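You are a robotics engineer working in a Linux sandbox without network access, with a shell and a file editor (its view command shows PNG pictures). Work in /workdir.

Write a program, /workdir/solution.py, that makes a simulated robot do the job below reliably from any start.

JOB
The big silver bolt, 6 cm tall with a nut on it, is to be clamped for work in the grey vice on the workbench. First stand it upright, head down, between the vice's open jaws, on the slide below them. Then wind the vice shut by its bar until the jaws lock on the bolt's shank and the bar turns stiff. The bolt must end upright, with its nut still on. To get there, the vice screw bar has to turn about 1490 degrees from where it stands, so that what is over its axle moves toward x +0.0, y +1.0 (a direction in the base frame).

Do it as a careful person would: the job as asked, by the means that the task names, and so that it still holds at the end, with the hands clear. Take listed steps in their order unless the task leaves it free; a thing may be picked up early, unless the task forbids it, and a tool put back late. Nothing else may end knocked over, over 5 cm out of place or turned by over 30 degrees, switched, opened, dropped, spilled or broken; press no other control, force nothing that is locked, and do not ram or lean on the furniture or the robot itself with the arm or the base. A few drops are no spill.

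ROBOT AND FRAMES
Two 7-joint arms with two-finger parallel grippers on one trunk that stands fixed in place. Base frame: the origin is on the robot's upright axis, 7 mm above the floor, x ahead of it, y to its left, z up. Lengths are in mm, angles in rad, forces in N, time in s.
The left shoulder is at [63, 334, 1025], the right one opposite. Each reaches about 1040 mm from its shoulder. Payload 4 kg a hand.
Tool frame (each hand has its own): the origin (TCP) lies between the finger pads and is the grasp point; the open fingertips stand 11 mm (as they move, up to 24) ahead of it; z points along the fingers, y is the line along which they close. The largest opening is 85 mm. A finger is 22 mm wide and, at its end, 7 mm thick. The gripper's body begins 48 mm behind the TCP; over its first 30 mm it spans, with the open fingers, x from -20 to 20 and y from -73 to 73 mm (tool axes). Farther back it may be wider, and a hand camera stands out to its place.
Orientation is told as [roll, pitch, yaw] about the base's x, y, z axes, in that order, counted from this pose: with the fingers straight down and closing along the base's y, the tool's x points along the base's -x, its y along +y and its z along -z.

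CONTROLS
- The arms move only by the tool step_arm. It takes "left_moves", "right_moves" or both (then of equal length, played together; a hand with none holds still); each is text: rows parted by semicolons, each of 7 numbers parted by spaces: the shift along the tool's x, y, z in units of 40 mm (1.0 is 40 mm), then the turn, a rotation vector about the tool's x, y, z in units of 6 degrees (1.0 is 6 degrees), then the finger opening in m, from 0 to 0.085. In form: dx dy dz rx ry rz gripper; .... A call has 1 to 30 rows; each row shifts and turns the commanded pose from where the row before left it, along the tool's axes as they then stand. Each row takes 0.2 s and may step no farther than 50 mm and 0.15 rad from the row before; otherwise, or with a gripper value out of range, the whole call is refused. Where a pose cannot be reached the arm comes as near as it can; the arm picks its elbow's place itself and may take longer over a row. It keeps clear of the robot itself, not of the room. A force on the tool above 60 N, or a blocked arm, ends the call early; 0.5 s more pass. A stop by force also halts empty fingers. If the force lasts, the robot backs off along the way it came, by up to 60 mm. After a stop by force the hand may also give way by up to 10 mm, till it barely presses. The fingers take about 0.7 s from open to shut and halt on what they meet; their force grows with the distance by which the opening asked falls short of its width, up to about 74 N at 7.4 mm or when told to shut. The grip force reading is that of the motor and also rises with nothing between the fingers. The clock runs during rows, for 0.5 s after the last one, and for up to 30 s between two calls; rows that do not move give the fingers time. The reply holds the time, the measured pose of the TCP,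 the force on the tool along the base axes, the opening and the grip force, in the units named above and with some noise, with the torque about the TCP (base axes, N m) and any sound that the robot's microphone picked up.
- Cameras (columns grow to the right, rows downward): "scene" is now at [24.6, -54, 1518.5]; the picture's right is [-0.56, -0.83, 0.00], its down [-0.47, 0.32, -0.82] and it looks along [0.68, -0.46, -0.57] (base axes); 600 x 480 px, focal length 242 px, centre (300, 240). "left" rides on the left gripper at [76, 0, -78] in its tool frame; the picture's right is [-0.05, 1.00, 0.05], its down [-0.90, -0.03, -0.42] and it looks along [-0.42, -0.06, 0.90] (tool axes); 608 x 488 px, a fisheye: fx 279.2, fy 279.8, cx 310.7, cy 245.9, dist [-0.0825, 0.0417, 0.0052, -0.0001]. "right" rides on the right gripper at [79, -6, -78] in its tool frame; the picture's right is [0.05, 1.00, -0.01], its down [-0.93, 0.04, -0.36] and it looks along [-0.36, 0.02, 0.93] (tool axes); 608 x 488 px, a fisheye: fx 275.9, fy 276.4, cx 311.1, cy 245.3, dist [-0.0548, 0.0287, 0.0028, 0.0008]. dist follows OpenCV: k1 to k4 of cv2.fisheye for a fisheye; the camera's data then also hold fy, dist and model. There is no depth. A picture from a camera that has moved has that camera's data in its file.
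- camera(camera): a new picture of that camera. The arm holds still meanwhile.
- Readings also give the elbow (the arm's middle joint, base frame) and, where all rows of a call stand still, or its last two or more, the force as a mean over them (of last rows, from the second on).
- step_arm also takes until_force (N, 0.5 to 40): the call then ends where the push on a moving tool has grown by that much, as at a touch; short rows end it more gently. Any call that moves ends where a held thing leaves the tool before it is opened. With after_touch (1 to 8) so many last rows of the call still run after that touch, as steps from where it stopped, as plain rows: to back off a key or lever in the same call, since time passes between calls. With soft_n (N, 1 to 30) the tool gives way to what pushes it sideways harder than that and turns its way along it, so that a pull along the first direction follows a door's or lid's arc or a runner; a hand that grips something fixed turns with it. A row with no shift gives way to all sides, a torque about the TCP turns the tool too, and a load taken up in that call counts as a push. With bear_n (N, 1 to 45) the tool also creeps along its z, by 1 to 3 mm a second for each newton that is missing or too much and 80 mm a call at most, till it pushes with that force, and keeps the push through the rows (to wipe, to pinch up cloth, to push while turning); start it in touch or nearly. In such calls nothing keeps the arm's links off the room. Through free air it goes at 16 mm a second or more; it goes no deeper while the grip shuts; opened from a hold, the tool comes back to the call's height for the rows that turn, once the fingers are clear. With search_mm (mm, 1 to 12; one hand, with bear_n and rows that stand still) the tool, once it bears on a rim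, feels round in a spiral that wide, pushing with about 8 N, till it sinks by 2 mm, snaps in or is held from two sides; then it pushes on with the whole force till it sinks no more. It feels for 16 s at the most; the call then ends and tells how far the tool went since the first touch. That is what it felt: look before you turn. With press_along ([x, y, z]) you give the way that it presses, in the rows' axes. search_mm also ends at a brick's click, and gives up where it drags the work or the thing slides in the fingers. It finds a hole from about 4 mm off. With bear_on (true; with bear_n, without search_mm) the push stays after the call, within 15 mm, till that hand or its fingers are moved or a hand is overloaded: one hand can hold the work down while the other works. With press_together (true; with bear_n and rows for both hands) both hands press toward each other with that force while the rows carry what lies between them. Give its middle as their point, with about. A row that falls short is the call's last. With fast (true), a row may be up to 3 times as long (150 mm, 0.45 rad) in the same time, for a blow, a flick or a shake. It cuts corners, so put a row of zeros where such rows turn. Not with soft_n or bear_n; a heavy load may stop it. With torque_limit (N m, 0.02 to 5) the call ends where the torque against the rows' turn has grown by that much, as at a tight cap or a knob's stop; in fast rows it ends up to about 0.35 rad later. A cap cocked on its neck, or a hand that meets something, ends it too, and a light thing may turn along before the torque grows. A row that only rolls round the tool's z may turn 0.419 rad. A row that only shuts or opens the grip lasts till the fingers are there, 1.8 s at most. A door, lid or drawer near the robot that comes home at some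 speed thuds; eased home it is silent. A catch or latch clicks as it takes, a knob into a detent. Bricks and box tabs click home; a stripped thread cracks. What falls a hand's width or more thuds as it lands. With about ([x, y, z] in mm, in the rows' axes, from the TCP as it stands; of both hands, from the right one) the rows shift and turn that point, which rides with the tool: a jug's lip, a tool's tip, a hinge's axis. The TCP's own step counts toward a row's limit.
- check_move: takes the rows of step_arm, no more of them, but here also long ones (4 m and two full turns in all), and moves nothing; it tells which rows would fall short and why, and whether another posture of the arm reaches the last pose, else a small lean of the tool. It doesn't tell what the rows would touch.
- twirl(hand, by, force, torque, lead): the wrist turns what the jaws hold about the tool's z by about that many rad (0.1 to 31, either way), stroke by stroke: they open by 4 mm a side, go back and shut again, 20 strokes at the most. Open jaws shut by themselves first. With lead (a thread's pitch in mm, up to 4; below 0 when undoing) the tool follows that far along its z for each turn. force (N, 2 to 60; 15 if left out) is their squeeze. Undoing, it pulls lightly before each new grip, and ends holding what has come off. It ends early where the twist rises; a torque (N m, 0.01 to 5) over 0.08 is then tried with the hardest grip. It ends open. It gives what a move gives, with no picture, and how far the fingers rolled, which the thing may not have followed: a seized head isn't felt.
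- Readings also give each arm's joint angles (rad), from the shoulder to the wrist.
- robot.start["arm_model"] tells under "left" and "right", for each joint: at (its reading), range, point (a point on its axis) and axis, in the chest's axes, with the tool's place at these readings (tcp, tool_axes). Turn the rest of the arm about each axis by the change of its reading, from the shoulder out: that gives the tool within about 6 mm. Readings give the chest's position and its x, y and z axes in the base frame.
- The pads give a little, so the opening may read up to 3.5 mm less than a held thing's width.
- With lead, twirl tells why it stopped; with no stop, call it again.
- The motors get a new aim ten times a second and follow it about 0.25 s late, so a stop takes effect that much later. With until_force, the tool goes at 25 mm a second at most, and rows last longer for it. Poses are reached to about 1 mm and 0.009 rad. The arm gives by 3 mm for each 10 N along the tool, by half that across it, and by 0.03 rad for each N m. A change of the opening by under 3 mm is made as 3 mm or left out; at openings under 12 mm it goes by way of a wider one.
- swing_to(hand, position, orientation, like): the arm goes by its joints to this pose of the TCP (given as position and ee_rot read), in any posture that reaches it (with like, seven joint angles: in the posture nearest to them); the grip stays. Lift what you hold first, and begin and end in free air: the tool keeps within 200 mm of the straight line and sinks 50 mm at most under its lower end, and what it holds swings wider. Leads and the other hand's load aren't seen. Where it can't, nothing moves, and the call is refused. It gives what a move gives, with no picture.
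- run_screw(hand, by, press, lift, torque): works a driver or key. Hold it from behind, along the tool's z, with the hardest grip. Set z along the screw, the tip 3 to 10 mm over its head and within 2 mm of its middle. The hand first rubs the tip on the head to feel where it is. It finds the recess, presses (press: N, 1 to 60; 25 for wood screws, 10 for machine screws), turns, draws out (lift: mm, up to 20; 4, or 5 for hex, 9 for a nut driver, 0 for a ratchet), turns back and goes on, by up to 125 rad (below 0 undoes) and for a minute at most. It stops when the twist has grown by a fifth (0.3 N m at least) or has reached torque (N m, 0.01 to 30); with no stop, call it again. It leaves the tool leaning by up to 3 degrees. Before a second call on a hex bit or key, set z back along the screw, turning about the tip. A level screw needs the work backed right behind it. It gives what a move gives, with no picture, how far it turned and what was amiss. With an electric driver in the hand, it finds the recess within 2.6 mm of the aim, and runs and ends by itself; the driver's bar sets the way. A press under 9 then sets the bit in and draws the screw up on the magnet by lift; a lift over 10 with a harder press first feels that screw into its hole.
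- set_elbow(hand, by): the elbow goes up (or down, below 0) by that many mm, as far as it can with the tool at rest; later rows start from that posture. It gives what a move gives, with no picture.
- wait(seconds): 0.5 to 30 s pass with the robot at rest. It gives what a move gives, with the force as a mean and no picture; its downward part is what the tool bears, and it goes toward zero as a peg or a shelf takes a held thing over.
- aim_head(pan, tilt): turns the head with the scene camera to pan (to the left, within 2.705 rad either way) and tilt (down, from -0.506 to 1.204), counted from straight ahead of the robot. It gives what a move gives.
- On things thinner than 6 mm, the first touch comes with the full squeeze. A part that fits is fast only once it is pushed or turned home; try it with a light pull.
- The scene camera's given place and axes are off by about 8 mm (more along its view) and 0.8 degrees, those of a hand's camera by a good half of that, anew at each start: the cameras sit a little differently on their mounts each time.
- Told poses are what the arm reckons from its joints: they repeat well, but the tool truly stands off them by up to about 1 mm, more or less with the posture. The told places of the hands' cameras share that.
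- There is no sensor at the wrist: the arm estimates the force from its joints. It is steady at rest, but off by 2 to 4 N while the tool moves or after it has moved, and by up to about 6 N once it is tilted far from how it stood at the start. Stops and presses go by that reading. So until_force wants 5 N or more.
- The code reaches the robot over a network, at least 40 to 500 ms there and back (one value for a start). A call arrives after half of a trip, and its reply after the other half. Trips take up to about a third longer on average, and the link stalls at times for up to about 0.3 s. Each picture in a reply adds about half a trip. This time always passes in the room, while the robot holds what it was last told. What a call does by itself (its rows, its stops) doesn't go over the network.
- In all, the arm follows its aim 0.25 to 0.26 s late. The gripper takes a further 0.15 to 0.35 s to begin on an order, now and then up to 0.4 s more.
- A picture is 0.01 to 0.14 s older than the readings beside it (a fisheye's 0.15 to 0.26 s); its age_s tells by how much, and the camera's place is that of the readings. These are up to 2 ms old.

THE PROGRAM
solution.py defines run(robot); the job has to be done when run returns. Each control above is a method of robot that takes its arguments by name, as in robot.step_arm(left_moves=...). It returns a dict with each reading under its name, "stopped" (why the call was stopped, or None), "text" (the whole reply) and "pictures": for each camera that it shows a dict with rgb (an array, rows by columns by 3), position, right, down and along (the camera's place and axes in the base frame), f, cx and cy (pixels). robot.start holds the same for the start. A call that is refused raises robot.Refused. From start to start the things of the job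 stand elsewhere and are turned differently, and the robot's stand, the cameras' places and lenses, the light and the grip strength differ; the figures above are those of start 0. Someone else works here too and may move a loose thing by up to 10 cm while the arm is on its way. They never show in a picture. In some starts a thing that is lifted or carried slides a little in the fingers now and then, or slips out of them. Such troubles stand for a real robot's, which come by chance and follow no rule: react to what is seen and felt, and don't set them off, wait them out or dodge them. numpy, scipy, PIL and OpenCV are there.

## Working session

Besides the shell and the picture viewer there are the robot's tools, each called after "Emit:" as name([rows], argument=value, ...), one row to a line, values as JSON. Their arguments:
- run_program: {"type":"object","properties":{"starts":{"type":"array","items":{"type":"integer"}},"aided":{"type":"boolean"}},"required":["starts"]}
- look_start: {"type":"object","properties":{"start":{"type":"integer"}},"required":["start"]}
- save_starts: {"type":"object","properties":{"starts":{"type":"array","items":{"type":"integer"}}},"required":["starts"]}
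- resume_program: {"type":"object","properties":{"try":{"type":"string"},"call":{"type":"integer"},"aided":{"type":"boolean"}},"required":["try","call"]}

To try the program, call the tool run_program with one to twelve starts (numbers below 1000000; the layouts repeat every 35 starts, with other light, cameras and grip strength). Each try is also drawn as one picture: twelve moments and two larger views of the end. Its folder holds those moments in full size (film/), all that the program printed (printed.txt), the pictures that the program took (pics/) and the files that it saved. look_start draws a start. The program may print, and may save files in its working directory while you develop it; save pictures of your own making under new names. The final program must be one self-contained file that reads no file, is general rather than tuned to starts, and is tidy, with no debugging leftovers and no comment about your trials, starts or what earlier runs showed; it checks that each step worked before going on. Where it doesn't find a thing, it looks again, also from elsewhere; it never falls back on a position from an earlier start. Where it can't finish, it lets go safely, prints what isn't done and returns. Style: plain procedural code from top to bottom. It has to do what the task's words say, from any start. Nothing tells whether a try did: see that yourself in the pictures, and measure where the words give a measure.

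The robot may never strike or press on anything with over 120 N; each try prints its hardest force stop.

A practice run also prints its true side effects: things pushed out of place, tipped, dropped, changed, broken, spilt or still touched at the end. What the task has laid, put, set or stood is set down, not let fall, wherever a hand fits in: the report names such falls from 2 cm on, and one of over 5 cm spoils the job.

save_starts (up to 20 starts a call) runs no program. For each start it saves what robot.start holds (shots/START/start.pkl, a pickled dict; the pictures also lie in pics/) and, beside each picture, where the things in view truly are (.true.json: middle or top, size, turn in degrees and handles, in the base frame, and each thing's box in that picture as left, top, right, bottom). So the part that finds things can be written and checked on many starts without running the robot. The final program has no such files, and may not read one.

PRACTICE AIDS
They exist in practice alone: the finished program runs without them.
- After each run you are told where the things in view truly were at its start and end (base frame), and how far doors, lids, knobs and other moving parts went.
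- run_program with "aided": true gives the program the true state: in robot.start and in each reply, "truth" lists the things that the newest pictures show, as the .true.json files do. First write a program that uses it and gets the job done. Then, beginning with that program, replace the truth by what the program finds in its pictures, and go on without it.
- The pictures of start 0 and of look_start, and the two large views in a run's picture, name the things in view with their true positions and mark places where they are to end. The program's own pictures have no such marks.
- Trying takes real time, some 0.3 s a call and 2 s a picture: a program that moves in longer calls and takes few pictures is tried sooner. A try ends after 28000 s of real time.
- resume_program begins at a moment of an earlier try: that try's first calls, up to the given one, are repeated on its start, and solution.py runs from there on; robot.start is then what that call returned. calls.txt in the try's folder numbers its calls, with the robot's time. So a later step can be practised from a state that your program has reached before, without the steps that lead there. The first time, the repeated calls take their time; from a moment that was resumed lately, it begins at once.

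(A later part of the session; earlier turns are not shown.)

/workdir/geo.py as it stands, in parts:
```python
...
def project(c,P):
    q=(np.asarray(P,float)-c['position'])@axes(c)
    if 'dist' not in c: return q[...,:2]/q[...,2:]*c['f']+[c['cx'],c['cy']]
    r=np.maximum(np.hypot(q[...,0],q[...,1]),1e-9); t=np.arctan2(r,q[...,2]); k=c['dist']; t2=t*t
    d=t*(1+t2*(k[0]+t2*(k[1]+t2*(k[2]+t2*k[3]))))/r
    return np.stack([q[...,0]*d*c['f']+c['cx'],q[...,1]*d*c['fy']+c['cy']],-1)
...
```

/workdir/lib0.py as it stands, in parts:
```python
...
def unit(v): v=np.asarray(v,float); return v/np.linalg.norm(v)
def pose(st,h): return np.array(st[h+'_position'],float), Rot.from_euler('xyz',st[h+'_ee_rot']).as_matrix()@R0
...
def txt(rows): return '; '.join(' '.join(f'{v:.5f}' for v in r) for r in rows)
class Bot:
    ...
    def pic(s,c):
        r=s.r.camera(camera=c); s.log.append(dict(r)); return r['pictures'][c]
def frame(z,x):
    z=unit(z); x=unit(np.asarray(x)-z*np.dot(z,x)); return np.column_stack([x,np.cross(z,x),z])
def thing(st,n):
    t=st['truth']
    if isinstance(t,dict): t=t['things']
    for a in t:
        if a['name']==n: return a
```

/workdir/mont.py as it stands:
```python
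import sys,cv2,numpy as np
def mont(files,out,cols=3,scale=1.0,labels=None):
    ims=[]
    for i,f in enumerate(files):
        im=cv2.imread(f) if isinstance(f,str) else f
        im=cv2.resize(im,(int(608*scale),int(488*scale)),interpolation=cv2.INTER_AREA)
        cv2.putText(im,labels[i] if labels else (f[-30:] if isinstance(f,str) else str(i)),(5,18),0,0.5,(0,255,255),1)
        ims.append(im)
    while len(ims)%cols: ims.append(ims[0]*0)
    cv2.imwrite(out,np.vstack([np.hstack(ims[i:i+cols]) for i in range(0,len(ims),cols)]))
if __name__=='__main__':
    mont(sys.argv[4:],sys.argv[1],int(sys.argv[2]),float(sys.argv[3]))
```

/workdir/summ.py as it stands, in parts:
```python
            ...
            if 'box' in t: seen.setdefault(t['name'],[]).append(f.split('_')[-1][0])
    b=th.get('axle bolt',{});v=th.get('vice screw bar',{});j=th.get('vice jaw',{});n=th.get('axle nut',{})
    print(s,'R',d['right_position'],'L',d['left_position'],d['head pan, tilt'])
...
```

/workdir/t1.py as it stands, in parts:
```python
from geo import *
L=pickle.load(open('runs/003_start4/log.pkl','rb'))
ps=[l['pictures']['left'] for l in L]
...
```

```bash
cd /workdir; sed -e "s/('axle nut[^)]*)//; s/('vice jaws[^)]*)//; s/('vice jaw'[^)]*)//;s/'vice screw bar', \[[^]]*\], None,//; s/'axle bolt', //" runs/004_start4/printed.txt | cut -c1-900; F=(runs/004_start4/pics/*left.png); python3 mont.py v/a.png 4 0.8 ${F[@]:2:2} ${F[@]:5:1} ${F[@]:8:1} ${F[@]:10:1} ${F[@]:12:5} ${F[@]: -2}
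```

```text
go right [ 330 -450 1200] err [0.4 0.8 0.1] 0.001 [1.323, -0.384, 1.161, 1.419, 0.368, 1.862, 3.058] []
{'stopped': None, 'text': 'left hand would fall short: row 1, 2, 3 (row 1: joint 6 at its end (1 is at the shoulder); short by 581.0 mm and 0.0 rad; another posture of the arm reaches the last pose)', 'left hand would fall short': 'row 1, 2, 3 (row 1: joint 6 at its end (1 is at the shoulder); short by 581.0 mm and 0.0 rad; another posture of the arm reaches the last pose)', 'truth': [{'name': 'centre': [541.0, -123.0, 882.0], 'size': [24.0, 28.0, 60.0], 'yaw': -122.0, 'tilt': 0, 'foot_top_z': [852.0, 912.0]}, {'name': 'vice screw bar', 'centre': [401.0, 80.0, 898.0], 'handles': [[399.0, 80.0, 898.0]], 'moves': 'turns', 'axis': [1.0, -0.04, 0.0], 'pivot': [417.0, 79.0, 898.0], 'now': 2280.0, 'shut_open': [0.0, 200.0]}, {'name': 'vice jaw', 'centre': [498.0, 76.0, 915.0], 'moves': 'slides', 'axis': [-1.0, 0.04, 0.0], 'now': 38.0, 'shut_open': [0.0, 80.0]}, {'name': 'axle nut', 'centre': [
{'stopped': None, 'text': 'every row is in reach', 'every row is in reach': '', 'truth': [{'name': 'centre': [541.0, -123.0, 882.0], 'size': [24.0, 28.0, 60.0], 'yaw': -122.0, 'tilt': 0, 'foot_top_z': [852.0, 912.0]}, {'name': 'vice screw bar', 'centre': [401.0, 80.0, 898.0], 'handles': [[399.0, 80.0, 898.0]], 'moves': 'turns', 'axis': [1.0, -0.04, 0.0], 'pivot': [417.0, 79.0, 898.0], 'now': 2280.0, 'shut_open': [0.0, 200.0]}, {'name': 'vice jaw', 'centre': [498.0, 76.0, 915.0], 'moves': 'slides', 'axis': [-1.0, 0.04, 0.0], 'now': 38.0, 'shut_open': [0.0, 80.0]}, {'name': 'axle nut', 'centre': [541.0, -123.0, 869.0], 'size': [24.0, 28.0, 13.0], 'yaw': -122.0, 'tilt': 0, 'foot_top_z': [862.0, 875.0]}], 'pictures': {}}
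go left [ 541. -123. 1012.] err [ 0.7 -0.1  1.1] 0.0 [0.702, 1.023, -0.361, 0.325, 0.316, 1.81, 2.325] []
[([541.0, -123.0, 882.0], 0, None), , ( 2280.0), , ]
0 0 0 0 0 0 0.05 10.2 [  54.5 -197.5   98.3] [0.0, 0.0, 0.0] [-2.6, -2.3, 0.0] 50.5 0.1 None []
0 0 0 0 0 0 0.05 11.2 [  54.5 -197.4   98.5] [0.0, 0.0, 0.0] [-2.6, -2.3, 0.0] 50.5 0.1 None []
0 0 0 0 0 0 0.05 12.3 [  54.5 -197.4   98.4] [0.0, 0.0, 0.0] [-2.4, -2.4, -0.1] 50.5 0.1 None []
go left [ 541. -123.  912.] err [-0.5  0.6  0.2] 0.0 [0.642, 1.004, -0.372, 0.712, 0.314, 1.464, 2.258] []
[([541.0, -123.0, 882.0], 0, None), ( 2280.0), , ]
0 0 0 0 0 0 0 16.7 [  53.5 -196.7   -1.4] [0.0, -0.001, 0.0] [-2.3, -1.7, 0.8] 14.8 40.1 None []
[([541.0, -123.0, 882.0], 0, None), ( 2280.0), , ]
go left [ 541. -123. 1072.] err [ -0.2   0.2 -21.7] 0.02 [0.789, 1.082, 1.618, 0.037, -1.604, 2.044, 2.393] []
[([542.0, -124.0, 1020.0], 1, None), , ( 2280.0), , ]
 23.7 [  53.8 -197.   136.3] [-0.016, -0.011, -0.002] [-2.2, -2.0, -1.0] 14.8 39.8 None []
go left [ 494.9   76.2 1054. ] err [-0.2  0.8  0. ] 0.004 [1.063, 0.59, 1.004, 1.244, -0.489, 1.552, 3.046] []
[([495.0, 76.0, 1023.0], 0, None), ( 2280.0), , ]
 27.5 [ -0.3   0.8 140. ] [0.0, -0.003, -0.042] [-2.0, -1.8, -1.3] 14.8 39.9 None []
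go left [ 494.9   76.2 1042. ] err [ 0.3 -0.7  0.5] 0.007 [1.051, 0.588, 0.963, 1.269, -0.473, 1.515, 3.026] []
[([496.0, 75.0, 1012.0], 0, None), ( 2280.0), , ]
 29.0 [  0.3  -0.7 128.5] [0.0, -0.002, -0.033] [-3.0, -0.7, -1.0] 14.8 39.5 None []
go left [494.9  76.2 984. ] err [-0.6  0.3 -0.5] 0.003 [0.955, 0.571, 0.726, 1.403, -0.379, 1.311, 2.971] []
[([494.0, 76.0, 953.0], 0, None), ( 2280.0), , ]
 32.7 [-0.6  0.3 69.5] [0.002, 0.002, -0.041] [-3.0, -0.4, -1.3] 14.8 39.5 None []
stopped stopped in row 10 (left hand): the force on the tool changed by as much as was asked; the commanded pose now lies on the row's line, as far along as the tool got
go left [494.9  76.2 964. ] err [-0.3 -0.4 10.6] 0.002 [0.883, 0.555, 0.592, 1.415, -0.312, 1.265, 2.915] []
[([495.0, 76.0, 944.0], 0, None), ( 2280.0), , ]
 36.0 [-0.3 -0.4 60.6] [0.002, 0.0, -0.041] [-2.5, 0.3, 0.4] 14.8 39.7 stopped in row 10 (left hand): the force on the tool changed by as much as was asked; the commanded pose now lies on the row's line, as far along as the tool got ["stopped in row 10 (left hand): the force on the tool changed by as much as was asked; the commanded pose now lies on the row's line, as far along as the tool got"]
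0 0 0 0 0 0 0.04 37.9 [-0.3 -0.5 60.6] [0.002, 0.0, -0.041] [-2.4, 0.2, 0.6] 39.5 0.1 None []
[([495.0, 76.0, 944.0], 0, None), ( 2280.0), , ]
go left [ 494.9   76.2 1044. ] err [-0.4  0.7  0.7] 0.002 [0.862, 0.503, 0.579, 1.257, -0.269, 1.457, 2.873] []
[([495.0, 76.0, 944.0], 0, None), ( 2280.0), , ]
 40.3 [ -0.5   0.7 130.7] [0.002, 0.0, -0.041] [-2.7, -0.3, -0.1] 39.5 0.1 None []
CRANK
go left [ 323.1   33.  1024. ] err [-0.2  0.4  0.4] 0.008 [2.48, 0.199, 1.244, 2.176, 0.822, 0.777, 1.347] []
go left [349.2  27.4 964.8] err [ 0.4  0.2 -0.3] 0.009 [2.192, 0.422, 1.131, 2.236, 0.764, 0.468, 1.361] []
[([495.0, 76.0, 944.0], 0, None), ( 2280.0), , ]
go left [389.2  25.8 924.8] err [-0.3 -0.1 -0.5] 0.005 [1.993, 0.576, 1.096, 2.26, 0.798, 0.211, 1.34] []
[([495.0, 76.0, 944.0], 0, None), ( 2280.0), , ]
 48.2 [-103.9  -54.7   10.3] [-0.005, -0.784, -0.04] [-4.0, -1.5, 1.9] 0.0 31.8 None []
20 53.2 [-102.4   19.4   46.6] [-0.007, -0.784, -0.039] [-2.3, -3.0, 4.9] 0.0 31.9 None []
[([496.0, 76.0, 944.0], 0, None), ( 2210.6), , ]
110 62.7 [-100.7   54.6  -29.6] [0.003, -0.78, -0.044] [-2.6, -0.4, 1.6] 0.0 32.2 None []
[([498.0, 75.0, 944.0], 0, None), ( 2117.9), , ]
200 67.8 [-99.6 -20.2 -63. ] [0.005, -0.784, -0.045] [-3.7, 1.3, 1.1] 0.0 32.5 None []
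[([499.0, 75.0, 944.0], 0, None), ( 2028.4), , ]
290 72.7 [-97.8 -54.3  10.8] [-0.007, -0.786, -0.042] [-4.3, -1.1, 0.0] 0.0 32.4 None []
[([501.0, 75.0, 944.0], 0, None), ( 1939.0), , ]
380 77.6 [-95.7  20.2  46.3] [-0.007, -0.787, -0.042] [-2.0, -3.3, 2.4] 0.0 32.3 None []
[([502.0, 75.0, 944.0], 0, None), ( 1850.1), , ]
560 86.1 [-94.4 -19.5 -64.3] [-0.003, -0.784, -0.044] [-5.1, 2.3, 1.2] 0.0 32.2 None []
[([505.0, 75.0, 944.0], 0, None), ( 1670.4), , ]
740 94.7 [-89.4  19.6  46.6] [-0.007, -0.787, -0.042] [-2.5, -1.9, 3.4] 0.0 32.4 None []
[([506.0, 75.0, 944.0], 0, None), ( 1490.4), , ]
920 103.2 [-88.3 -19.7 -64.6] [-0.004, -0.784, -0.047] [-5.7, 1.8, 2.0] 0.0 31.7 None []
[([506.0, 75.0, 944.0], 0, None), ( 1310.4), , ]
1100 111.8 [-83.5  20.5  46.5] [-0.007, -0.787, -0.042] [-2.6, -3.4, 2.5] 0.0 32.0 None []
[([506.0, 75.0, 944.0], 0, None), ( 1130.1), , ]
1280 120.3 [-82.3 -19.4 -65. ] [-0.002, -0.784, -0.046] [-5.7, 1.3, 1.7] 0.0 32.2 None []
[([506.0, 75.0, 944.0], 0, None), ( 950.8), , ]
1460 128.9 [-77.3  19.6  46.5] [-0.005, -0.787, -0.044] [-4.0, -2.1, 2.4] 0.0 31.7 None []
[([506.0, 75.0, 944.0], 0, None), ( 771.0), , ]
1470 131.2 [-78.   28.2  41. ] [-0.009, -0.787, -0.042] [-2.8, -4.1, 2.5] 0.0 32.0 None []
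[([506.0, 75.0, 944.0], 0, None), ( 758.8), , ]
1480 133.4 [-77.8  38.1  35.4] [-0.007, -0.785, -0.043] [-2.5, -3.9, 2.6] 0.0 31.9 None []
[([506.0, 75.0, 944.0], 0, None), ( 747.0), , ]
1490 135.7 [-78.   44.3  28.2] [-0.005, -0.787, -0.044] [-3.0, -3.2, 4.2] 0.0 32.2 None []
[([506.0, 75.0, 944.0], 0, None), ( 736.9), , ]
1500 138.1 [-77.3  50.4  20. ] [-0.007, -0.787, -0.042] [-3.0, -3.7, 3.7] 0.0 31.6 None []
[([506.0, 75.0, 944.0], 0, None), , ( 727.3), , ]
1510 140.3 [-77.9  53.5  11.4] [-0.007, -0.789, -0.042] [-2.6, -4.1, 4.9] 0.0 32.2 None []
[([506.0, 75.0, 944.0], 0, None), , ( 717.4), , ]
1520 142.8 [-76.9  57.8   2.3] [-0.009, -0.791, -0.042] [-2.1, -3.4, 7.6] 0.0 32.3 None []
[([506.0, 75.0, 944.0], 0, None), , ( 708.7), , ]
1495 144.3 [-78.2  48.3  21.9] [-0.004, -0.785, -0.044] [-2.5, -0.2, 0.9] 0.0 31.6 None []
[([506.0, 75.0, 944.0], 0, None), , ( 708.7), , ]
go left [369.4 128.7 988.2] err [ 0.2 -0.4 -0. ] 0.004 [-0.031, 0.745, -1.799, 2.388, 1.414, 1.66, 0.789] []
[([506.0, 75.0, 944.0], 0, None), , ( 708.7), , ]
go left [ 494.9   76.2 1114. ] err [ 0.4 -1.1 -0.5] 0.008 [0.01, 0.84, -1.532, 0.99, 0.911, 1.927, 2.077] []
go left [ 574.9   73.  1034. ] err [1.1 0.7 0.5] 0.005 [0.049, 0.942, -1.307, 0.908, 0.922, 1.766, 2.239] []
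[([506.0, 75.0, 944.0], 0, None), ( 708.7), , ]
```

View /workdir/v/a.png

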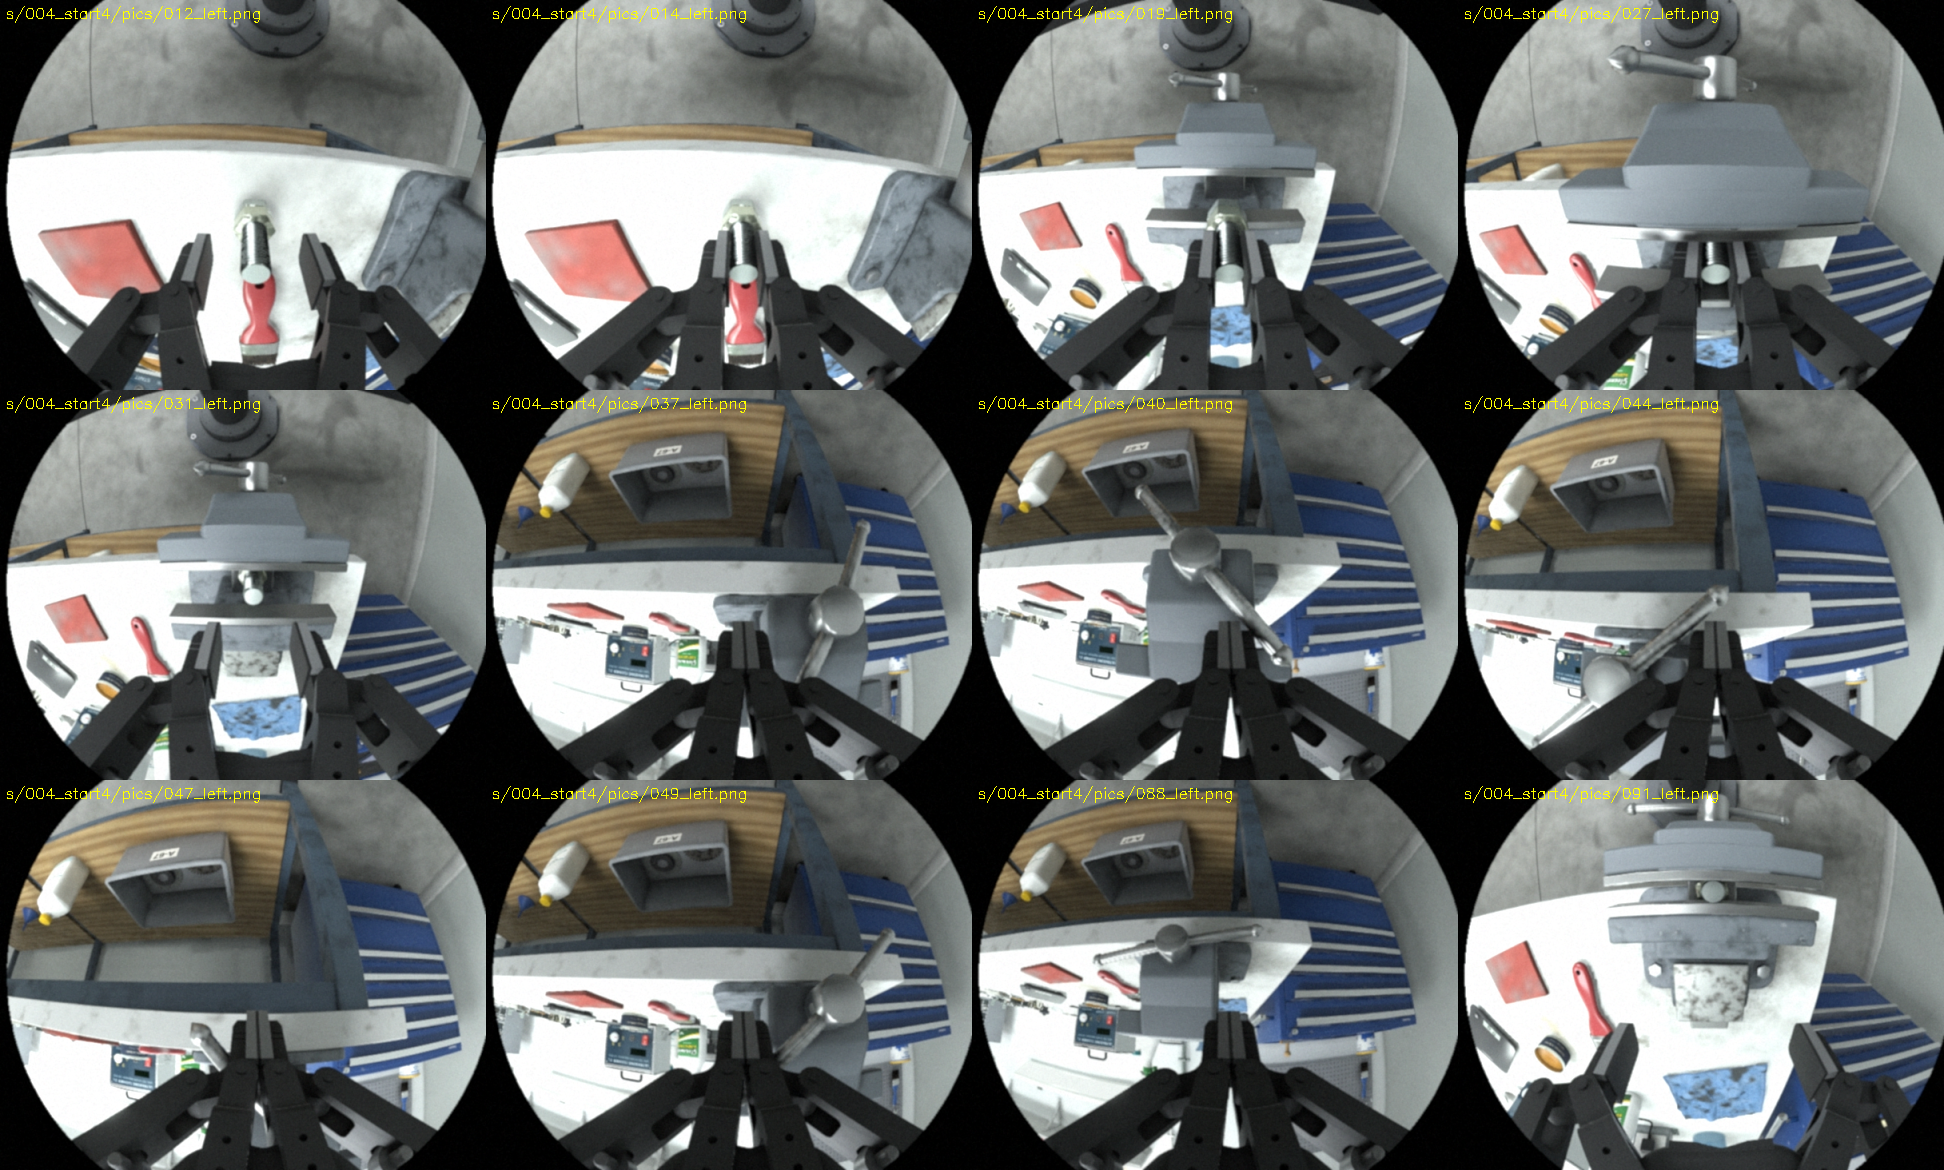

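```bash
cd /workdir; grep -n "120\.[0-9] s" runs/004_start4/calls.txt; cat lib0.py > solution.py; cat >> solution.py <<'E'
def run(robot):
    b=Bot(robot)
    a=unit([1,-.04,0]); l=np.cross(UP,a)
    V=np.column_stack([a,l,UP]); O=np.array([399,80,898.])+V@[96,0,16]
    h='left'
    b.st=robot.wait(seconds=.5)
    def show(t=''):
        s=b.st; p=(pose(s,h)[0]-O)@V; F=np.array(s[h+'_wrist_force'])@V
        b.pic(h); bar=thing(b.log[-1],'vice screw bar'); bo=thing(b.log[-1],'axle bolt'); ang=np.radians(2280-bar['now']-30)
        print(t,np.round(p-(at(t)-O)@V,1),np.round(F,1),'tang %.1f'%(F@[0,-np.cos(ang),np.sin(ang)]),s[h+'_wrist_torque'],bool(s['stopped']),round(2280-bar['now'],1),thing(b.log[-1],'vice jaw')['now'],bo['centre'],bo['tilt'],[x[:60] for x in s['text'].split('\n') if not x.startswith(('left','right','chest','head','clock'))])
    T=frame(a-UP,-UP)
    def at(deg,r=58,d=10):
        t=np.radians(deg); return O+V@[-96+d+(deg+30)/60,r*np.sin(t),-16+r*np.cos(t)]-24*T[:,2]+UP*-d
    def arc(d0,d1,step,**kw):
        p,R=pose(b.st,h); pts=[p]+[at(d) for d in np.arange(d0+step,d1+.1,step)]
        b.st=robot.step_arm(left_moves=txt([[*(R.T@d/40),0,0,0,0] for d in np.diff(pts,axis=0)]+[[0]*7]*3),**kw); show(d1)
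    d=1280
    while d<2100:
        arc(d,d+15,3,until_force=20); d+=15
        if b.st['stopped'] or np.linalg.norm(b.st['left_wrist_force'])>45: break
    b.st=robot.wait(seconds=2); show(d)
    arc(d-30,d-25,5)
E
```

```text
50:50 120.3 s step_arm
51:51 120.6 s camera
```

Emit:
resume_program(try="004_start4", call=50, aided=true)

```text
start 4: the program ran to its end; ended at 176 s after 39 calls; force stops 0; side effects: the hand isn't clear of vice screw; picture: runs/005_start4/film.png
truly, at the start (base frame, mm): axle bolt middle [541.0, -123.0, 882.0], turned -122.0 degrees; vice screw bar middle [401.0, 80.0, 898.0], turned to 2280.0 degrees (shut 0.0, open 200.0); vice jaw middle [498.0, 76.0, 915.0], slid to 38.0 (shut 0.0, open 80.0); axle nut middle [541.0, -123.0, 869.0], turned -122.0 degrees; scouring pad middle [610.0, -289.0, 857.0]
truly, at the end (base frame, mm): axle bolt middle [506.0, 75.0, 944.0], turned -137.0 degrees; vice jaws top [495.0, 76.0, 914.0], turned -92.0 degrees; vice screw bar middle [427.0, 79.0, 898.0], turned to 701.8 degrees (shut 0.0, open 200.0); vice jaw middle [524.0, 75.0, 915.0], slid to 11.7 (shut 0.0, open 80.0); grease brush middle [705.0, -114.0, 861.0], turned 2.0 degrees
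truly, parts that move: vice screw bar turns from 0 (shut) to 200 (open) degrees: 2280 at the start, 701.8 to 2280 on the way, 701.8 at the end; vice jaw slides from 0 (shut) to 80 (open) mm: 38 at the start, 11.7 to 38 on the way, 11.7 at the end; spray bottle trigger turns from 0 (shut) to 20 (open) degrees: -0 at the start, -0 to -0 on the way, -0 at the end; parts scale tare button slides from 0 (shut) to 2 (open) mm: -0 at the start, -0 to -0 on the way, -0 at the end; cleaner power switch turns from -9 (shut) to 9 (open) degrees: -9 at the start, -9 to -9 on the way, -9 at the end
1295 [ 0.5 -0.2  0.1] [-4.5 -0.5  0.2] tang -0.4 [0.13, 0.01, -0.03] False 1346.7 15.6 [506.0, 75.0, 944.0] 0 []
1310 [ 0.3  0.8 -0.2] [-4.7  1.3 -0.8] tang 1.2 [0.11, -0.15, -0.09] False 1361.6 15.3 [506.0, 75.0, 944.0] 0 []
1325 [-0.5 -0.2  0.4] [-6.1  2.7 -0.8] tang 1.0 [0.02, -0.21, -0.16] False 1376.7 15.1 [506.0, 75.0, 944.0] 0 []
1340 [-0.  -0.7 -0.4] [-6.4  0.9 -1.8] tang 1.6 [0.09, -0.16, -0.12] False 1391.1 14.8 [506.0, 75.0, 944.0] 0 []
1355 [0.3 0.3 0.4] [-3.  -1.3  1.1] tang -0.4 [0.07, -0.12, -0.12] False 1407.4 14.5 [506.0, 75.0, 944.0] 0 []
1370 [ 0.3 -0.5 -0.2] [-4.2 -1.9  1. ] tang 0.5 [0.22, -0.16, -0.01] False 1420.9 14.3 [506.0, 75.0, 944.0] 0 []
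1385 [-0.2 -0.1  0.3] [-5.6 -2.1  1.5] tang 0.9 [0.04, -0.35, -0.07] False 1436.2 14.1 [506.0, 75.0, 944.0] 0 []
1400 [ 0.2  0.6 -0.1] [-3.7 -2.2  0.6] tang 1.8 [0.16, -0.24, 0.04] False 1450.5 13.8 [506.0, 75.0, 944.0] 0 []
1415 [ 0.3 -0.9  0.2] [-3.2 -2.9  2.1] tang 2.6 [0.34, -0.18, 0.22] False 1462.9 13.6 [506.0, 75.0, 944.0] 0 []
1430 [-0.2 -0.5 -0.2] [-4.1 -3.9  1.1] tang 4.0 [0.18, -0.2, 0.06] False 1477.5 13.4 [506.0, 75.0, 944.0] 0 []
1445 [-0.1  1.   0.4] [-2.7 -2.3  2.1] tang 3.0 [0.18, -0.16, 0.09] False 1495.0 13.1 [506.0, 75.0, 944.0] 0 []
1460 [ 0.1 -0.9  0.2] [-4.4 -2.7  3.1] tang 4.0 [-0.01, -0.3, 0.0] False 1509.2 12.8 [506.0, 75.0, 944.0] 0 []
1475 [-0.4 -0.1 -0.2] [-2.9 -3.6  3.2] tang 4.6 [0.13, -0.28, 0.06] False 1527.5 12.5 [506.0, 75.0, 944.0] 0 []
1490 [0.7 0.8 0.6] [-2.2 -2.5  4.4] tang 4.9 [0.2, -0.02, 0.11] False 1542.3 12.3 [506.0, 75.0, 944.0] 0 []
1505 [-0.5 -0.5  0. ] [-2.9 -3.1  5.5] tang 5.6 [0.11, 0.09, 0.12] False 1558.2 12.0 [506.0, 75.0, 944.0] 0 []
1520 [0.3 0.2 1.6] [-1.3 -4.6  9. ] tang 8.0 [0.2, 0.03, 0.18] False 1571.1 11.8 [506.0, 75.0, 944.0] 0 []
1535 [-0.3 -0.4  9.5] [-2.3  0.1  4. ] tang 3.8 [0.18, 0.01, 0.1] True 1578.2 11.7 [506.0, 75.0, 944.0] 0 ['stopped in row 7 (left hand): the force on the tool changed ']
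1535 [-0.4 -1.  10. ] [-2.1 -0.2  3.9] tang 3.6 [0.18, -0.01, 0.1] False 1578.2 11.7 [506.0, 75.0, 944.0] 0 []
1510 [-0.  -0.4 -0.5] [-2.1 -0.8  1.6] tang 1.3 [0.04, -0.01, -0.03] False 1578.2 11.7 [506.0, 75.0, 944.0] 0 []
```

```bash
cd /workdir; cat $(ls -d runs/* | tail -1)/printed.txt | cut -c1-200
```

```text
1295 [ 0.5 -0.2  0.1] [-4.5 -0.5  0.2] tang -0.4 [0.13, 0.01, -0.03] False 1346.7 15.6 [506.0, 75.0, 944.0] 0 []
1310 [ 0.3  0.8 -0.2] [-4.7  1.3 -0.8] tang 1.2 [0.11, -0.15, -0.09] False 1361.6 15.3 [506.0, 75.0, 944.0] 0 []
1325 [-0.5 -0.2  0.4] [-6.1  2.7 -0.8] tang 1.0 [0.02, -0.21, -0.16] False 1376.7 15.1 [506.0, 75.0, 944.0] 0 []
1340 [-0.  -0.7 -0.4] [-6.4  0.9 -1.8] tang 1.6 [0.09, -0.16, -0.12] False 1391.1 14.8 [506.0, 75.0, 944.0] 0 []
1355 [0.3 0.3 0.4] [-3.  -1.3  1.1] tang -0.4 [0.07, -0.12, -0.12] False 1407.4 14.5 [506.0, 75.0, 944.0] 0 []
1370 [ 0.3 -0.5 -0.2] [-4.2 -1.9  1. ] tang 0.5 [0.22, -0.16, -0.01] False 1420.9 14.3 [506.0, 75.0, 944.0] 0 []
1385 [-0.2 -0.1  0.3] [-5.6 -2.1  1.5] tang 0.9 [0.04, -0.35, -0.07] False 1436.2 14.1 [506.0, 75.0, 944.0] 0 []
1400 [ 0.2  0.6 -0.1] [-3.7 -2.2  0.6] tang 1.8 [0.16, -0.24, 0.04] False 1450.5 13.8 [506.0, 75.0, 944.0] 0 []
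1415 [ 0.3 -0.9  0.2] [-3.2 -2.9  2.1] tang 2.6 [0.34, -0.18, 0.22] False 1462.9 13.6 [506.0, 75.0, 944.0] 0 []
1430 [-0.2 -0.5 -0.2] [-4.1 -3.9  1.1] tang 4.0 [0.18, -0.2, 0.06] False 1477.5 13.4 [506.0, 75.0, 944.0] 0 []
1445 [-0.1  1.   0.4] [-2.7 -2.3  2.1] tang 3.0 [0.18, -0.16, 0.09] False 1495.0 13.1 [506.0, 75.0, 944.0] 0 []
1460 [ 0.1 -0.9  0.2] [-4.4 -2.7  3.1] tang 4.0 [-0.01, -0.3, 0.0] False 1509.2 12.8 [506.0, 75.0, 944.0] 0 []
1475 [-0.4 -0.1 -0.2] [-2.9 -3.6  3.2] tang 4.6 [0.13, -0.28, 0.06] False 1527.5 12.5 [506.0, 75.0, 944.0] 0 []
1490 [0.7 0.8 0.6] [-2.2 -2.5  4.4] tang 4.9 [0.2, -0.02, 0.11] False 1542.3 12.3 [506.0, 75.0, 944.0] 0 []
1505 [-0.5 -0.5  0. ] [-2.9 -3.1  5.5] tang 5.6 [0.11, 0.09, 0.12] False 1558.2 12.0 [506.0, 75.0, 944.0] 0 []
1520 [0.3 0.2 1.6] [-1.3 -4.6  9. ] tang 8.0 [0.2, 0.03, 0.18] False 1571.1 11.8 [506.0, 75.0, 944.0] 0 []
1535 [-0.3 -0.4  9.5] [-2.3  0.1  4. ] tang 3.8 [0.18, 0.01, 0.1] True 1578.2 11.7 [506.0, 75.0, 944.0] 0 ['stopped in row 7 (left hand): the force on the tool changed ']
1535 [-0.4 -1.  10. ] [-2.1 -0.2  3.9] tang 3.6 [0.18, -0.01, 0.1] False 1578.2 11.7 [506.0, 75.0, 944.0] 0 []
1510 [-0.  -0.4 -0.5] [-2.1 -0.8  1.6] tang 1.3 [0.04, -0.01, -0.03] False 1578.2 11.7 [506.0, 75.0, 944.0] 0 []
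```

```bash
cd /workdir; cat > t4.py <<'E'
from geo import *
import time
def layout(s):
    th={}
    for f in sorted(glob.glob(f'shots/{s}/pics/*.true.json')):
        for t in json.load(open(f))['things']: th[t['name']]=t
    bar=th['vice screw bar'];a=unit(bar['axis']);V=np.column_stack([a,np.cross(UP,a),UP]);O=np.array(bar['handles'][0])+V@[96,0,16]
    return O,V,th
if __name__=='__main__':
  for s in range(35):
    O,V,th=layout(s)
    f=lambda n: np.round((np.array(th[n]['centre'])-O)@V)[:2].astype(int) if n in th else ''
    B=np.array(th['axle bolt']['centre'])+[0,0,30]
    out=[]
    for sg in (1,-1):
        S=np.array([60,330*sg,1025])
        def mintilt(P,d=None):
            for t in range(0,90,2):
                dd=unit((P-S)*[1,1,0]) if d is None else d
                z=dd*np.sin(np.radians(t))-UP*np.cos(np.radians(t))
                if np.linalg.norm(P-310*z-S)<722: return t
            return 99
        out.append((mintilt(B),mintilt(B+UP*60),mintilt(B+UP*140),mintilt(O+UP*135,V[:,0]),mintilt(O+UP*135)))
    print(s,O.round(),round(np.degrees(np.arctan2(V[1,0],V[0,0]))),'bolt',f('axle bolt'),'bottle',f('spray bottle'),'brush',f('grease brush'),'rag',f('shop rag'),'tilt',out)
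E
python3 t4.py
```

```text
0 [ 520. -412.  915.] -1 bolt [187 -99] bottle  brush  rag  tilt [(99, 99, 99, 99, 42), (0, 0, 6, 0, 0)]
1 [450. -52. 927.] 49 bolt [215 -16] bottle  brush [ 207 -237] rag [411  25] tilt [(0, 0, 0, 0, 0), (2, 6, 12, 0, 0)]
2 [524. -36. 916.] 43 bolt [250 -71] bottle  brush  rag  tilt [(8, 12, 18, 0, 0), (22, 24, 30, 0, 0)]
3 [333. -22. 920.] 44 bolt [ 293 -122] bottle  brush [ 207 -184] rag  tilt [(0, 0, 0, 0, 0), (4, 8, 14, 0, 0)]
4 [495.  76. 914.] -2 bolt [  54 -197] bottle  brush  rag  tilt [(0, 0, 6, 0, 0), (0, 0, 0, 0, 0)]
5 [744. 102. 918.] -42 bolt [ 208 -115] bottle  brush  rag  tilt [(36, 38, 44, 16, 16), (18, 22, 28, 99, 30)]
6 [679.  44. 924.] -39 bolt [  63 -172] bottle  brush  rag  tilt [(8, 10, 16, 10, 10), (0, 0, 0, 48, 16)]
7 [660. -55. 922.] 41 bolt [ 230 -130] bottle  brush  rag  tilt [(44, 46, 52, 50, 14), (44, 46, 50, 6, 6)]
8 [550.  14. 918.] -1 bolt [215 -32] bottle  brush  rag  tilt [(18, 22, 26, 0, 0), (14, 18, 24, 0, 0)]
9 [767.  37. 924.] -51 bolt [232 -93] bottle  brush  rag  tilt [(50, 52, 56, 26, 24), (20, 22, 28, 99, 28)]
10 [ 559. -367.  915.] 3 bolt [ 296 -140] bottle  brush  rag  tilt [(99, 99, 99, 99, 38), (24, 26, 32, 0, 0)]
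11 [ 566. -398.  918.] 7 bolt [213 -56] bottle  brush  rag  tilt [(99, 99, 99, 99, 44), (8, 12, 18, 0, 0)]
12 [679.  57. 918.] -45 bolt [ 108 -128] bottle  brush  rag  tilt [(10, 14, 20, 8, 8), (0, 0, 2, 99, 18)]
13 [542.  -0. 926.] -47 bolt [ 207 -121] bottle [ 377 -225] brush [ 110 -230] rag  tilt [(16, 20, 26, 0, 0), (0, 0, 0, 0, 0)]
14 [421. 412. 927.] 85 bolt [235 -70] bottle  brush  rag  tilt [(0, 0, 0, 0, 0), (99, 99, 99, 36, 34)]
15 [571. 140. 928.] 6 bolt [ 281 -155] bottle  brush  rag  tilt [(32, 36, 42, 0, 0), (36, 38, 44, 14, 12)]
16 [524. -18. 922.] -47 bolt [ 106 -120] bottle  brush [ 287 -233] rag  tilt [(0, 2, 8, 0, 0), (0, 0, 0, 0, 0)]
17 [715. 145. 932.] -1 bolt [  59 -147] bottle  brush  rag  tilt [(18, 22, 28, 10, 10), (18, 22, 28, 40, 32)]
18 [433.  45. 922.] 51 bolt [201 -81] bottle  brush [ 235 -234] rag [412  26] tilt [(0, 0, 0, 0, 0), (10, 14, 20, 0, 0)]
19 [432.  41. 913.] 46 bolt [208 -72] bottle  brush [ 215 -214] rag [411  25] tilt [(0, 0, 0, 0, 0), (8, 12, 18, 0, 0)]
20 [410. -62. 916.] -41 bolt [155 -45] bottle [ 294 -225] brush [  86 -209] rag  tilt [(0, 4, 10, 0, 0), (0, 0, 0, 0, 0)]
21 [ 506. -423.  915.] 4 bolt [  98 -134] bottle  brush  rag  tilt [(99, 99, 99, 99, 42), (0, 0, 0, 0, 0)]
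22 [ 462. -446.  917.] -2 bolt [ 183 -131] bottle  brush  rag  tilt [(99, 99, 99, 99, 42), (0, 0, 0, 0, 0)]
23 [ 482. -362.  927.] 1 bolt [  66 -119] bottle [ 342 -160] brush [ 128 -196] rag  tilt [(50, 52, 56, 72, 32), (0, 0, 0, 0, 0)]
24 [628.  50. 913.] -6 bolt [235 -90] bottle  brush  rag  tilt [(36, 38, 44, 0, 0), (26, 30, 34, 12, 8)]
25 [374. 536. 915.] 95 bolt [226 -21] bottle [ 310 -235] brush [ 105 -144] rag  tilt [(0, 0, 0, 0, 0), (99, 99, 99, 58, 50)]
26 [522. -51. 919.] 42 bolt [208 -57] bottle [ 331 -150] brush [ 157 -182] rag [410  29] tilt [(4, 8, 14, 0, 0), (12, 16, 22, 0, 0)]
27 [500. -22. 917.] 48 bolt [ 232 -101] bottle  brush [ 115 -190] rag [411  27] tilt [(4, 8, 14, 0, 0), (18, 22, 26, 0, 0)]
28 [489. -41. 913.] 42 bolt [207 -96] bottle  brush  rag  tilt [(4, 8, 14, 0, 0), (10, 12, 18, 0, 0)]
29 [660.  40. 925.] -41 bolt [160 -91] bottle  brush  rag  tilt [(22, 26, 30, 8, 6), (0, 4, 10, 44, 14)]
30 [492.  41. 928.] -39 bolt [154 -93] bottle  brush [ 184 -168] rag  tilt [(0, 2, 8, 0, 0), (0, 0, 0, 0, 0)]
31 [641. -27. 916.] -7 bolt [208 -54] bottle  brush  rag  tilt [(38, 40, 46, 10, 8), (22, 26, 30, 4, 4)]
32 [473.  27. 926.] -41 bolt [243 -17] bottle [ 357 -222] brush [ 178 -188] rag  tilt [(12, 16, 22, 0, 0), (0, 0, 0, 0, 0)]
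33 [369.  37. 921.] 40 bolt [  95 -130] bottle  brush [ 200 -228] rag  tilt [(0, 0, 0, 0, 0), (0, 0, 0, 0, 0)]
34 [457.  37. 917.] -39 bolt [ 132 -124] bottle [ 409 -148] brush [ 213 -233] rag  tilt [(0, 0, 0, 0, 0), (0, 0, 0, 0, 0)]
```

```bash
mkdir -p /workdir/src; cd /workdir; cat > src/10_base.py <<'E'
import math
from types import SimpleNamespace

import cv2
import numpy as np
from scipy import ndimage
from scipy.optimize import least_squares
from scipy.spatial.transform import Rotation

HANDS = ("left", "right")
UP = np.array([0.0, 0.0, 1.0])
FINGERS_DOWN = np.diag([-1.0, 1.0, -1.0])
WIDE_OPEN = 85.0


# ---------------------------------------------------------------- geometry

def unit(v):
    v = np.asarray(v, float)
    return v / np.maximum(np.linalg.norm(v, axis=-1, keepdims=True), 1e-9)


def turn(axis, angle):
    return Rotation.from_rotvec(unit(axis) * angle).as_matrix()


def angle_between(a, b):
    return math.acos(np.clip((np.trace(a.T @ b) - 1) / 2, -1, 1))


def bearing(v):
    return math.atan2(v[1], v[0])


def tool_axes(heading, lean, roll=0.0):
    """Fingers down, leaned toward a heading; with no roll the camera is on the upper, far side."""
    return turn(UP, heading) @ turn([0, 1, 0], -lean) @ np.diag([1.0, -1.0, -1.0]) @ turn(UP, roll)


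E
cat > src/20_arm.py <<'E'
# ---------------------------------------------------------------- arm kinematics

def forward(job, hand, joints):
    """TCP, tool axes, and each joint's point and axis in the base frame, for rows of joint angles."""
    model = job.robot.start["arm_model"][hand]
    rot = np.tile(np.array(job.now["chest axes"], float).T, (len(joints), 1, 1))
    shift = np.tile(np.array(job.now["chest position"], float), (len(joints), 1))
    points, axes = [], []
    for point, axis, change in zip(np.array(model["point"]), unit(model["axis"]), (joints - model["at"]).T):
        points.append(shift + rot @ point)
        axes.append(rot @ axis)
        rot = rot @ Rotation.from_rotvec(change[:, None] * axis).as_matrix()
        shift = points[-1] - rot @ point
    return shift + rot @ model["tcp"], rot @ np.array(model["tool_axes"]).T, np.stack(points, 1), np.stack(axes, 1)


def shoulder(job, hand):
    return forward(job, hand, np.zeros((1, 7)))[2][0, 1]


def postures(job, hand, places, axes):
    """Elbow-up joint angles for many poses, and for each the room (rad) left to limits and singular postures."""
    axes = np.asarray(axes, float)
    shape = np.broadcast_shapes(np.shape(places)[:-1], axes.shape[:-2])
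    places = np.broadcast_to(places, shape + (3,)).reshape(-1, 3)
    axes = np.broadcast_to(axes, shape + (3, 3)).reshape(-1, 3, 3)
    joints = np.tile([0.0, 0.6, 0.0, 1.4, 0.0, 1.0, 0.0], (len(places), 1))
    tcp, _, points, joint_axes = forward(job, hand, joints[:1])
    wrists = places - np.linalg.norm(tcp - points[0, 5]) * axes[:, :, 2] - points[0, 1]
    joints[:, 0] = (np.arctan2(wrists[:, 1], wrists[:, 0]) - bearing(tcp[0] - points[0, 1])) * joint_axes[0, 0, 2]
    for _ in range(25):
        tcp, rot, points, joint_axes = forward(job, hand, joints)
        miss = np.hstack([(places - tcp) / 300, Rotation.from_matrix(axes @ rot.transpose(0, 2, 1)).as_rotvec()])
        effect = np.concatenate([np.cross(joint_axes, tcp[:, None] - points) / 300, joint_axes], 2)
        effect[:, 2] = 0
        step = np.linalg.solve(effect @ effect.transpose(0, 2, 1) + 1e-3 * np.eye(7), effect @ miss[..., None])[..., 0]
        joints += step / np.maximum(1, np.abs(step).max(1, keepdims=True) / 0.4)
    low, high = np.array(job.robot.start["arm_model"][hand]["range"]).T
    low[3], low[5] = low[3] + 0.2, 0.15
    room = np.minimum(joints - low, high - joints).min(1)
    room[np.linalg.norm(miss, axis=1) > 0.005] = -1
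    return joints.reshape(shape + (7,)), room.reshape(shape)


# ---------------------------------------------------------------- moving

def measured_pose(job, hand):
    rot = Rotation.from_euler("xyz", job.now[hand + "_ee_rot"]).as_matrix()
    return np.array(job.now[hand + "_position"], float), rot @ FINGERS_DOWN


def take_reply(job, hand, reply, place, axes):
    """Keep the newest readings and the commanded pose. True if the hand is where it was sent."""
    job.now = reply
    here, rot = measured_pose(job, hand)
    arrived = not reply["stopped"] and np.linalg.norm(here - place) < 4 and angle_between(rot, axes) < 0.04
    job.aim[hand] = (np.array(place, float), axes) if arrived else (here, rot)
    return arrived


def follow(job, hand, poses, step=35.0, spin=0.12, **stops):
    """Move along straight lines through the poses. False if the hand was stopped or fell short."""
    place, axes = job.aim[hand]
    rows, ends = [], []
    for goal, goal_axes in poses:
        shift, twist = goal - place, Rotation.from_matrix(axes.T @ goal_axes).as_rotvec()
        count = max(1, math.ceil(np.linalg.norm(shift) / step), math.ceil(np.linalg.norm(twist) / spin))
        for _ in range(count):
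            row = [*(axes.T @ shift / count / 40), *(np.degrees(twist) / count / 6), job.grip[hand] / 1000]
            rows.append(" ".join(f"{v:.5f}" for v in row))
            place, axes = place + shift / count, axes @ Rotation.from_rotvec(twist / count).as_matrix()
            ends.append((place, axes))
    arrived = False
    for first in range(0, len(rows), 30):
        reply = job.robot.step_arm(**{hand + "_moves": "; ".join(rows[first:first + 30])}, **stops)
        arrived = take_reply(job, hand, reply, *ends[first:first + 30][-1])
        if not arrived:
            break
    return arrived


def move(job, hand, place, axes=None, **options):
    return follow(job, hand, [(place, job.aim[hand][1] if axes is None else axes)], **options)


def set_grip(job, hand, opening):
    job.grip[hand] = opening
    follow(job, hand, [job.aim[hand]] * 4)
    return job.now[hand + "_opening"]


def swing(job, hand, place, axes):
    """Go through free air to a pose, ending with the elbow up. False if that can't be done."""
    like = postures(job, hand, place, axes)[0]
    angles = Rotation.from_matrix(axes @ FINGERS_DOWN).as_euler("xyz")
    try:
        reply = job.robot.swing_to(hand=hand, position=[float(v) for v in place], orientation=angles.tolist(),
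                                   like=like.tolist())
    except job.robot.Refused as why:
        print("refused", why)  #DBG
        return False
    return take_reply(job, hand, reply, place, axes)


E
cat > src/x_probe.py <<'E'
import pickle
def thing(st,n):
    for a in st['truth']:
        if a['name']==n: return a
def run(robot):
    job=SimpleNamespace(robot=robot,now=robot.start,aim={},grip={h:85. for h in HANDS})
    for h in HANDS: job.aim[h]=measured_pose(job,h)
    log=[]
    def pic(c):
        r=robot.camera(camera=c); log.append(dict(r,now={k:v for k,v in job.now.items() if k!='pictures'}))
    def st(h,ok): print(h,ok,job.now['clock'],job.now[h+'_position'],job.now[h+'_joint angles'],np.round(postures(job,h,*job.aim[h])[0],2),job.now[h+'_elbow'])
    for h in HANDS: st(h,move(job,h,job.aim[h][0]*[1,1,0]+1200*UP))
    for h,s in zip(HANDS,(1,-1)): st(h,swing(job,h,np.array([400,300*s,1230.]),tool_axes(-s*.3,.8)))
    for c in ('scene','left','right'): pic(c)
    st('right',move(job,'right',np.array([500,-80,1200.]),tool_axes(1.3,1.2)))
    c=log[-1]['pictures']['right']
    p,R=job.aim['right']; tgt=p+R@[50,0,110]
    st('left',move(job,'left',tgt+[0,30,0],tool_axes(-1.6,0.2)))
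    for g in (85,40,22,15,0):
        print(set_grip(job,'left',g)); pic('right'); pic('left')
    st('left',move(job,'left',tgt+[0,30,0],tool_axes(-1.6,0.2,-1.57))); job.now=robot.wait(seconds=.5); pic('right');pic('scene')
    pickle.dump(log,open('log.pkl','wb'))
E
cat src/10_base.py src/20_arm.py src/x_probe.py > solution.py
cat > t5.py <<'E'
from solution import *
import time
d=pickle.load(open('shots/4/start.pkl','rb'))
job=SimpleNamespace(robot=SimpleNamespace(start=d),now=d)
for h,s in zip(HANDS,(1,-1)):
    t=time.time();print(postures(job,h,np.array([400,300*s,1230.]),tool_axes(-s*.3,.8)),time.time()-t)
print(postures(job,'right',np.array([500,-80,1200.]),tool_axes(1.3,1.2)))
tgt=np.array([500,-80,1200.])+tool_axes(1.3,1.2)@[50,0,110];print(tgt)
print(postures(job,'left',tgt+[0,30,0],[tool_axes(-1.6,0.2),tool_axes(-1.6,0.2,-1.57),tool_axes(-1.6,0.6)]))
E
python3 t5.py
```

```text
(array([-0.28225788, -0.4394011 ,  0.        ,  1.88232426, -0.47455674,
        1.04060515,  0.68374899]), array(0.64840574)) 0.00643610954284668
(array([-0.27915781, -0.43888774,  0.        ,  1.88227226, -0.47318496,
        1.03928194,  0.68189602]), array(0.64845774)) 0.005403280258178711
(array([-0.07894795,  0.18227438,  0.        ,  1.80288261, -1.29362258,
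        1.25754512,  1.90522485]), array(0.72784739))
[ 532.27164375   36.24576696 1206.74260131]
(array([[ 0.40003621,  0.58065257,  0.        ,  0.55107719, -0.19903909,
         1.92976497,  1.12187737],
       [ 0.40030388,  0.58099955,  0.        ,  0.55033911, -0.19904334,
         1.93010061, -0.44845883],
       [ 0.18105019,  0.43194174,  0.        ,  0.96202509, -0.59334856,
         1.63155873,  1.34586618]]), array([0.11227503, 0.11193939, 0.41048127]))
```

Emit:
run_program(starts=[17], aided=true)

```text
start 17: the program ran to its end; ended at 38 s after 28 calls; force stops 0; side effects: none; picture: runs/006_start17/film.png
truly, at the start (base frame, mm): axle bolt middle [771.0, -3.0, 900.0], turned 155.0 degrees; vice jaws top [715.0, 146.0, 932.0], turned -91.0 degrees; vice screw bar middle [620.0, 147.0, 916.0], turned to 2280.0 degrees (shut 0.0, open 200.0)
truly, at the end (base frame, mm): axle bolt middle [771.0, -3.0, 900.0], turned 155.0 degrees; vice screw bar middle [620.0, 147.0, 916.0], turned to 2280.0 degrees (shut 0.0, open 200.0); vice jaw middle [718.0, 146.0, 932.0], slid to 38.0 (shut 0.0, open 80.0); axle nut middle [771.0, -3.0, 886.0], turned 155.0 degrees
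truly, parts that move: vice screw bar turns from 0 (shut) to 200 (open) degrees: 2280 at the start, 2280 to 2280 on the way, 2280 at the end; vice jaw slides from 0 (shut) to 80 (open) mm: 38 at the start, 38 to 38 on the way, 38 at the end
left True 1.3 [316.8, 202.9, 1200.4] [0.799, -0.063, 0.314, 1.422, 0.019, 1.778, 2.66] [ 0.45 -0.05  0.    1.41  0.    1.78  2.69] [47.1, 350.8, 1445.1]
right True 2.6 [455.5, -592.2, 1200.0] [-0.326, 0.45, 0.555, 0.817, -0.246, 1.923, -2.393] [-0.59  0.44  0.    0.8  -0.    1.91 -2.55] [234.0, -396.0, 1401.8]
left True 9.1 [400.2, 300.7, 1229.8] [-0.234, -0.438, 0.026, 1.883, -0.452, 1.03, 0.665] [-0.28 -0.44  0.    1.88 -0.47  1.04  0.68] [-115.0, 294.1, 1406.1]
right True 18.7 [399.9, -299.6, 1230.3] [-0.244, -0.442, 0.01, 1.883, -0.447, 1.028, 0.653] [-0.28 -0.44  0.    1.88 -0.47  1.04  0.68] [-116.2, -291.9, 1405.0]
right True 21.3 [500.4, -79.7, 1199.8] [0.213, 0.182, 0.347, 1.81, -1.33, 1.323, 1.92] [-0.08  0.18  0.    1.8  -1.29  1.26  1.91] [137.1, -319.1, 1438.1]
left True 24.3 [532.0, 65.7, 1207.2] [0.316, 0.593, -0.276, 0.548, -0.023, 1.918, 1.054] [ 0.4   0.58  0.    0.55 -0.2   1.93  1.12] [284.0, 263.0, 1374.9]
85.2
40.3
22.3
15.2
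0.0
left True 37.0 [532.3, 65.6, 1206.7] [0.393, 0.578, -0.028, 0.56, -0.182, 1.92, -0.457] [ 0.4   0.58  0.    0.55 -0.2   1.93 -0.45] [274.2, 247.0, 1377.9]
```

```bash
cd /workdir; cat > t6.py <<'E'
from geo import *
from lib0 import pose
L=pickle.load(open(sorted(glob.glob('runs/*'))[-1]+'/log.pkl','rb'))
ims=[]
for i,ax in ((3,1),(7,1),(11,1),(13,0)):
    l=L[i];c=l['pictures']['right'];p,R=pose(l['now'],'left')
    a,z=np.meshgrid(np.arange(-75,75,1/3)+(35 if ax==0 else 0),np.arange(-170,40,1/3))
    sg=np.sign((c['position']-p)@R[:,1-ax])
    P=p+a[...,None]*R[:,ax]+z[...,None]*R[:,2]+R[:,1-ax]*sg*(11 if ax else 0)
    uv=project(c,P).astype(np.float32);im=cv2.remap(c['rgb'][...,::-1].copy(),uv[...,0],uv[...,1],cv2.INTER_CUBIC)
    im=(255*(im/255.)**0.5).astype(np.uint8)
    for zz in range(-160,40,20): cv2.line(im,(0,(zz+170)*3),(12,(zz+170)*3),(0,0,255));cv2.putText(im,str(zz),(14,(zz+170)*3+4),0,.4,(0,0,255))
    for yy in range(-60,110,20):
        X=int((yy-a[0,0])*3);cv2.putText(im,str(yy),(X-8,625),0,.4,(0,0,255))
        for zz in range(-160,40,20): cv2.circle(im,(X,(zz+170)*3),1,(0,0,255))
    ims.append(im)
top=np.hstack([cv2.resize(list(l['pictures'].values())[0]['rgb'][...,::-1],(600,480)) for l in L[:3]])
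cv2.imwrite('v/a.png',np.vstack([top,np.hstack(ims)]))
E
python3 t6.py
```

```text
(no output)
```

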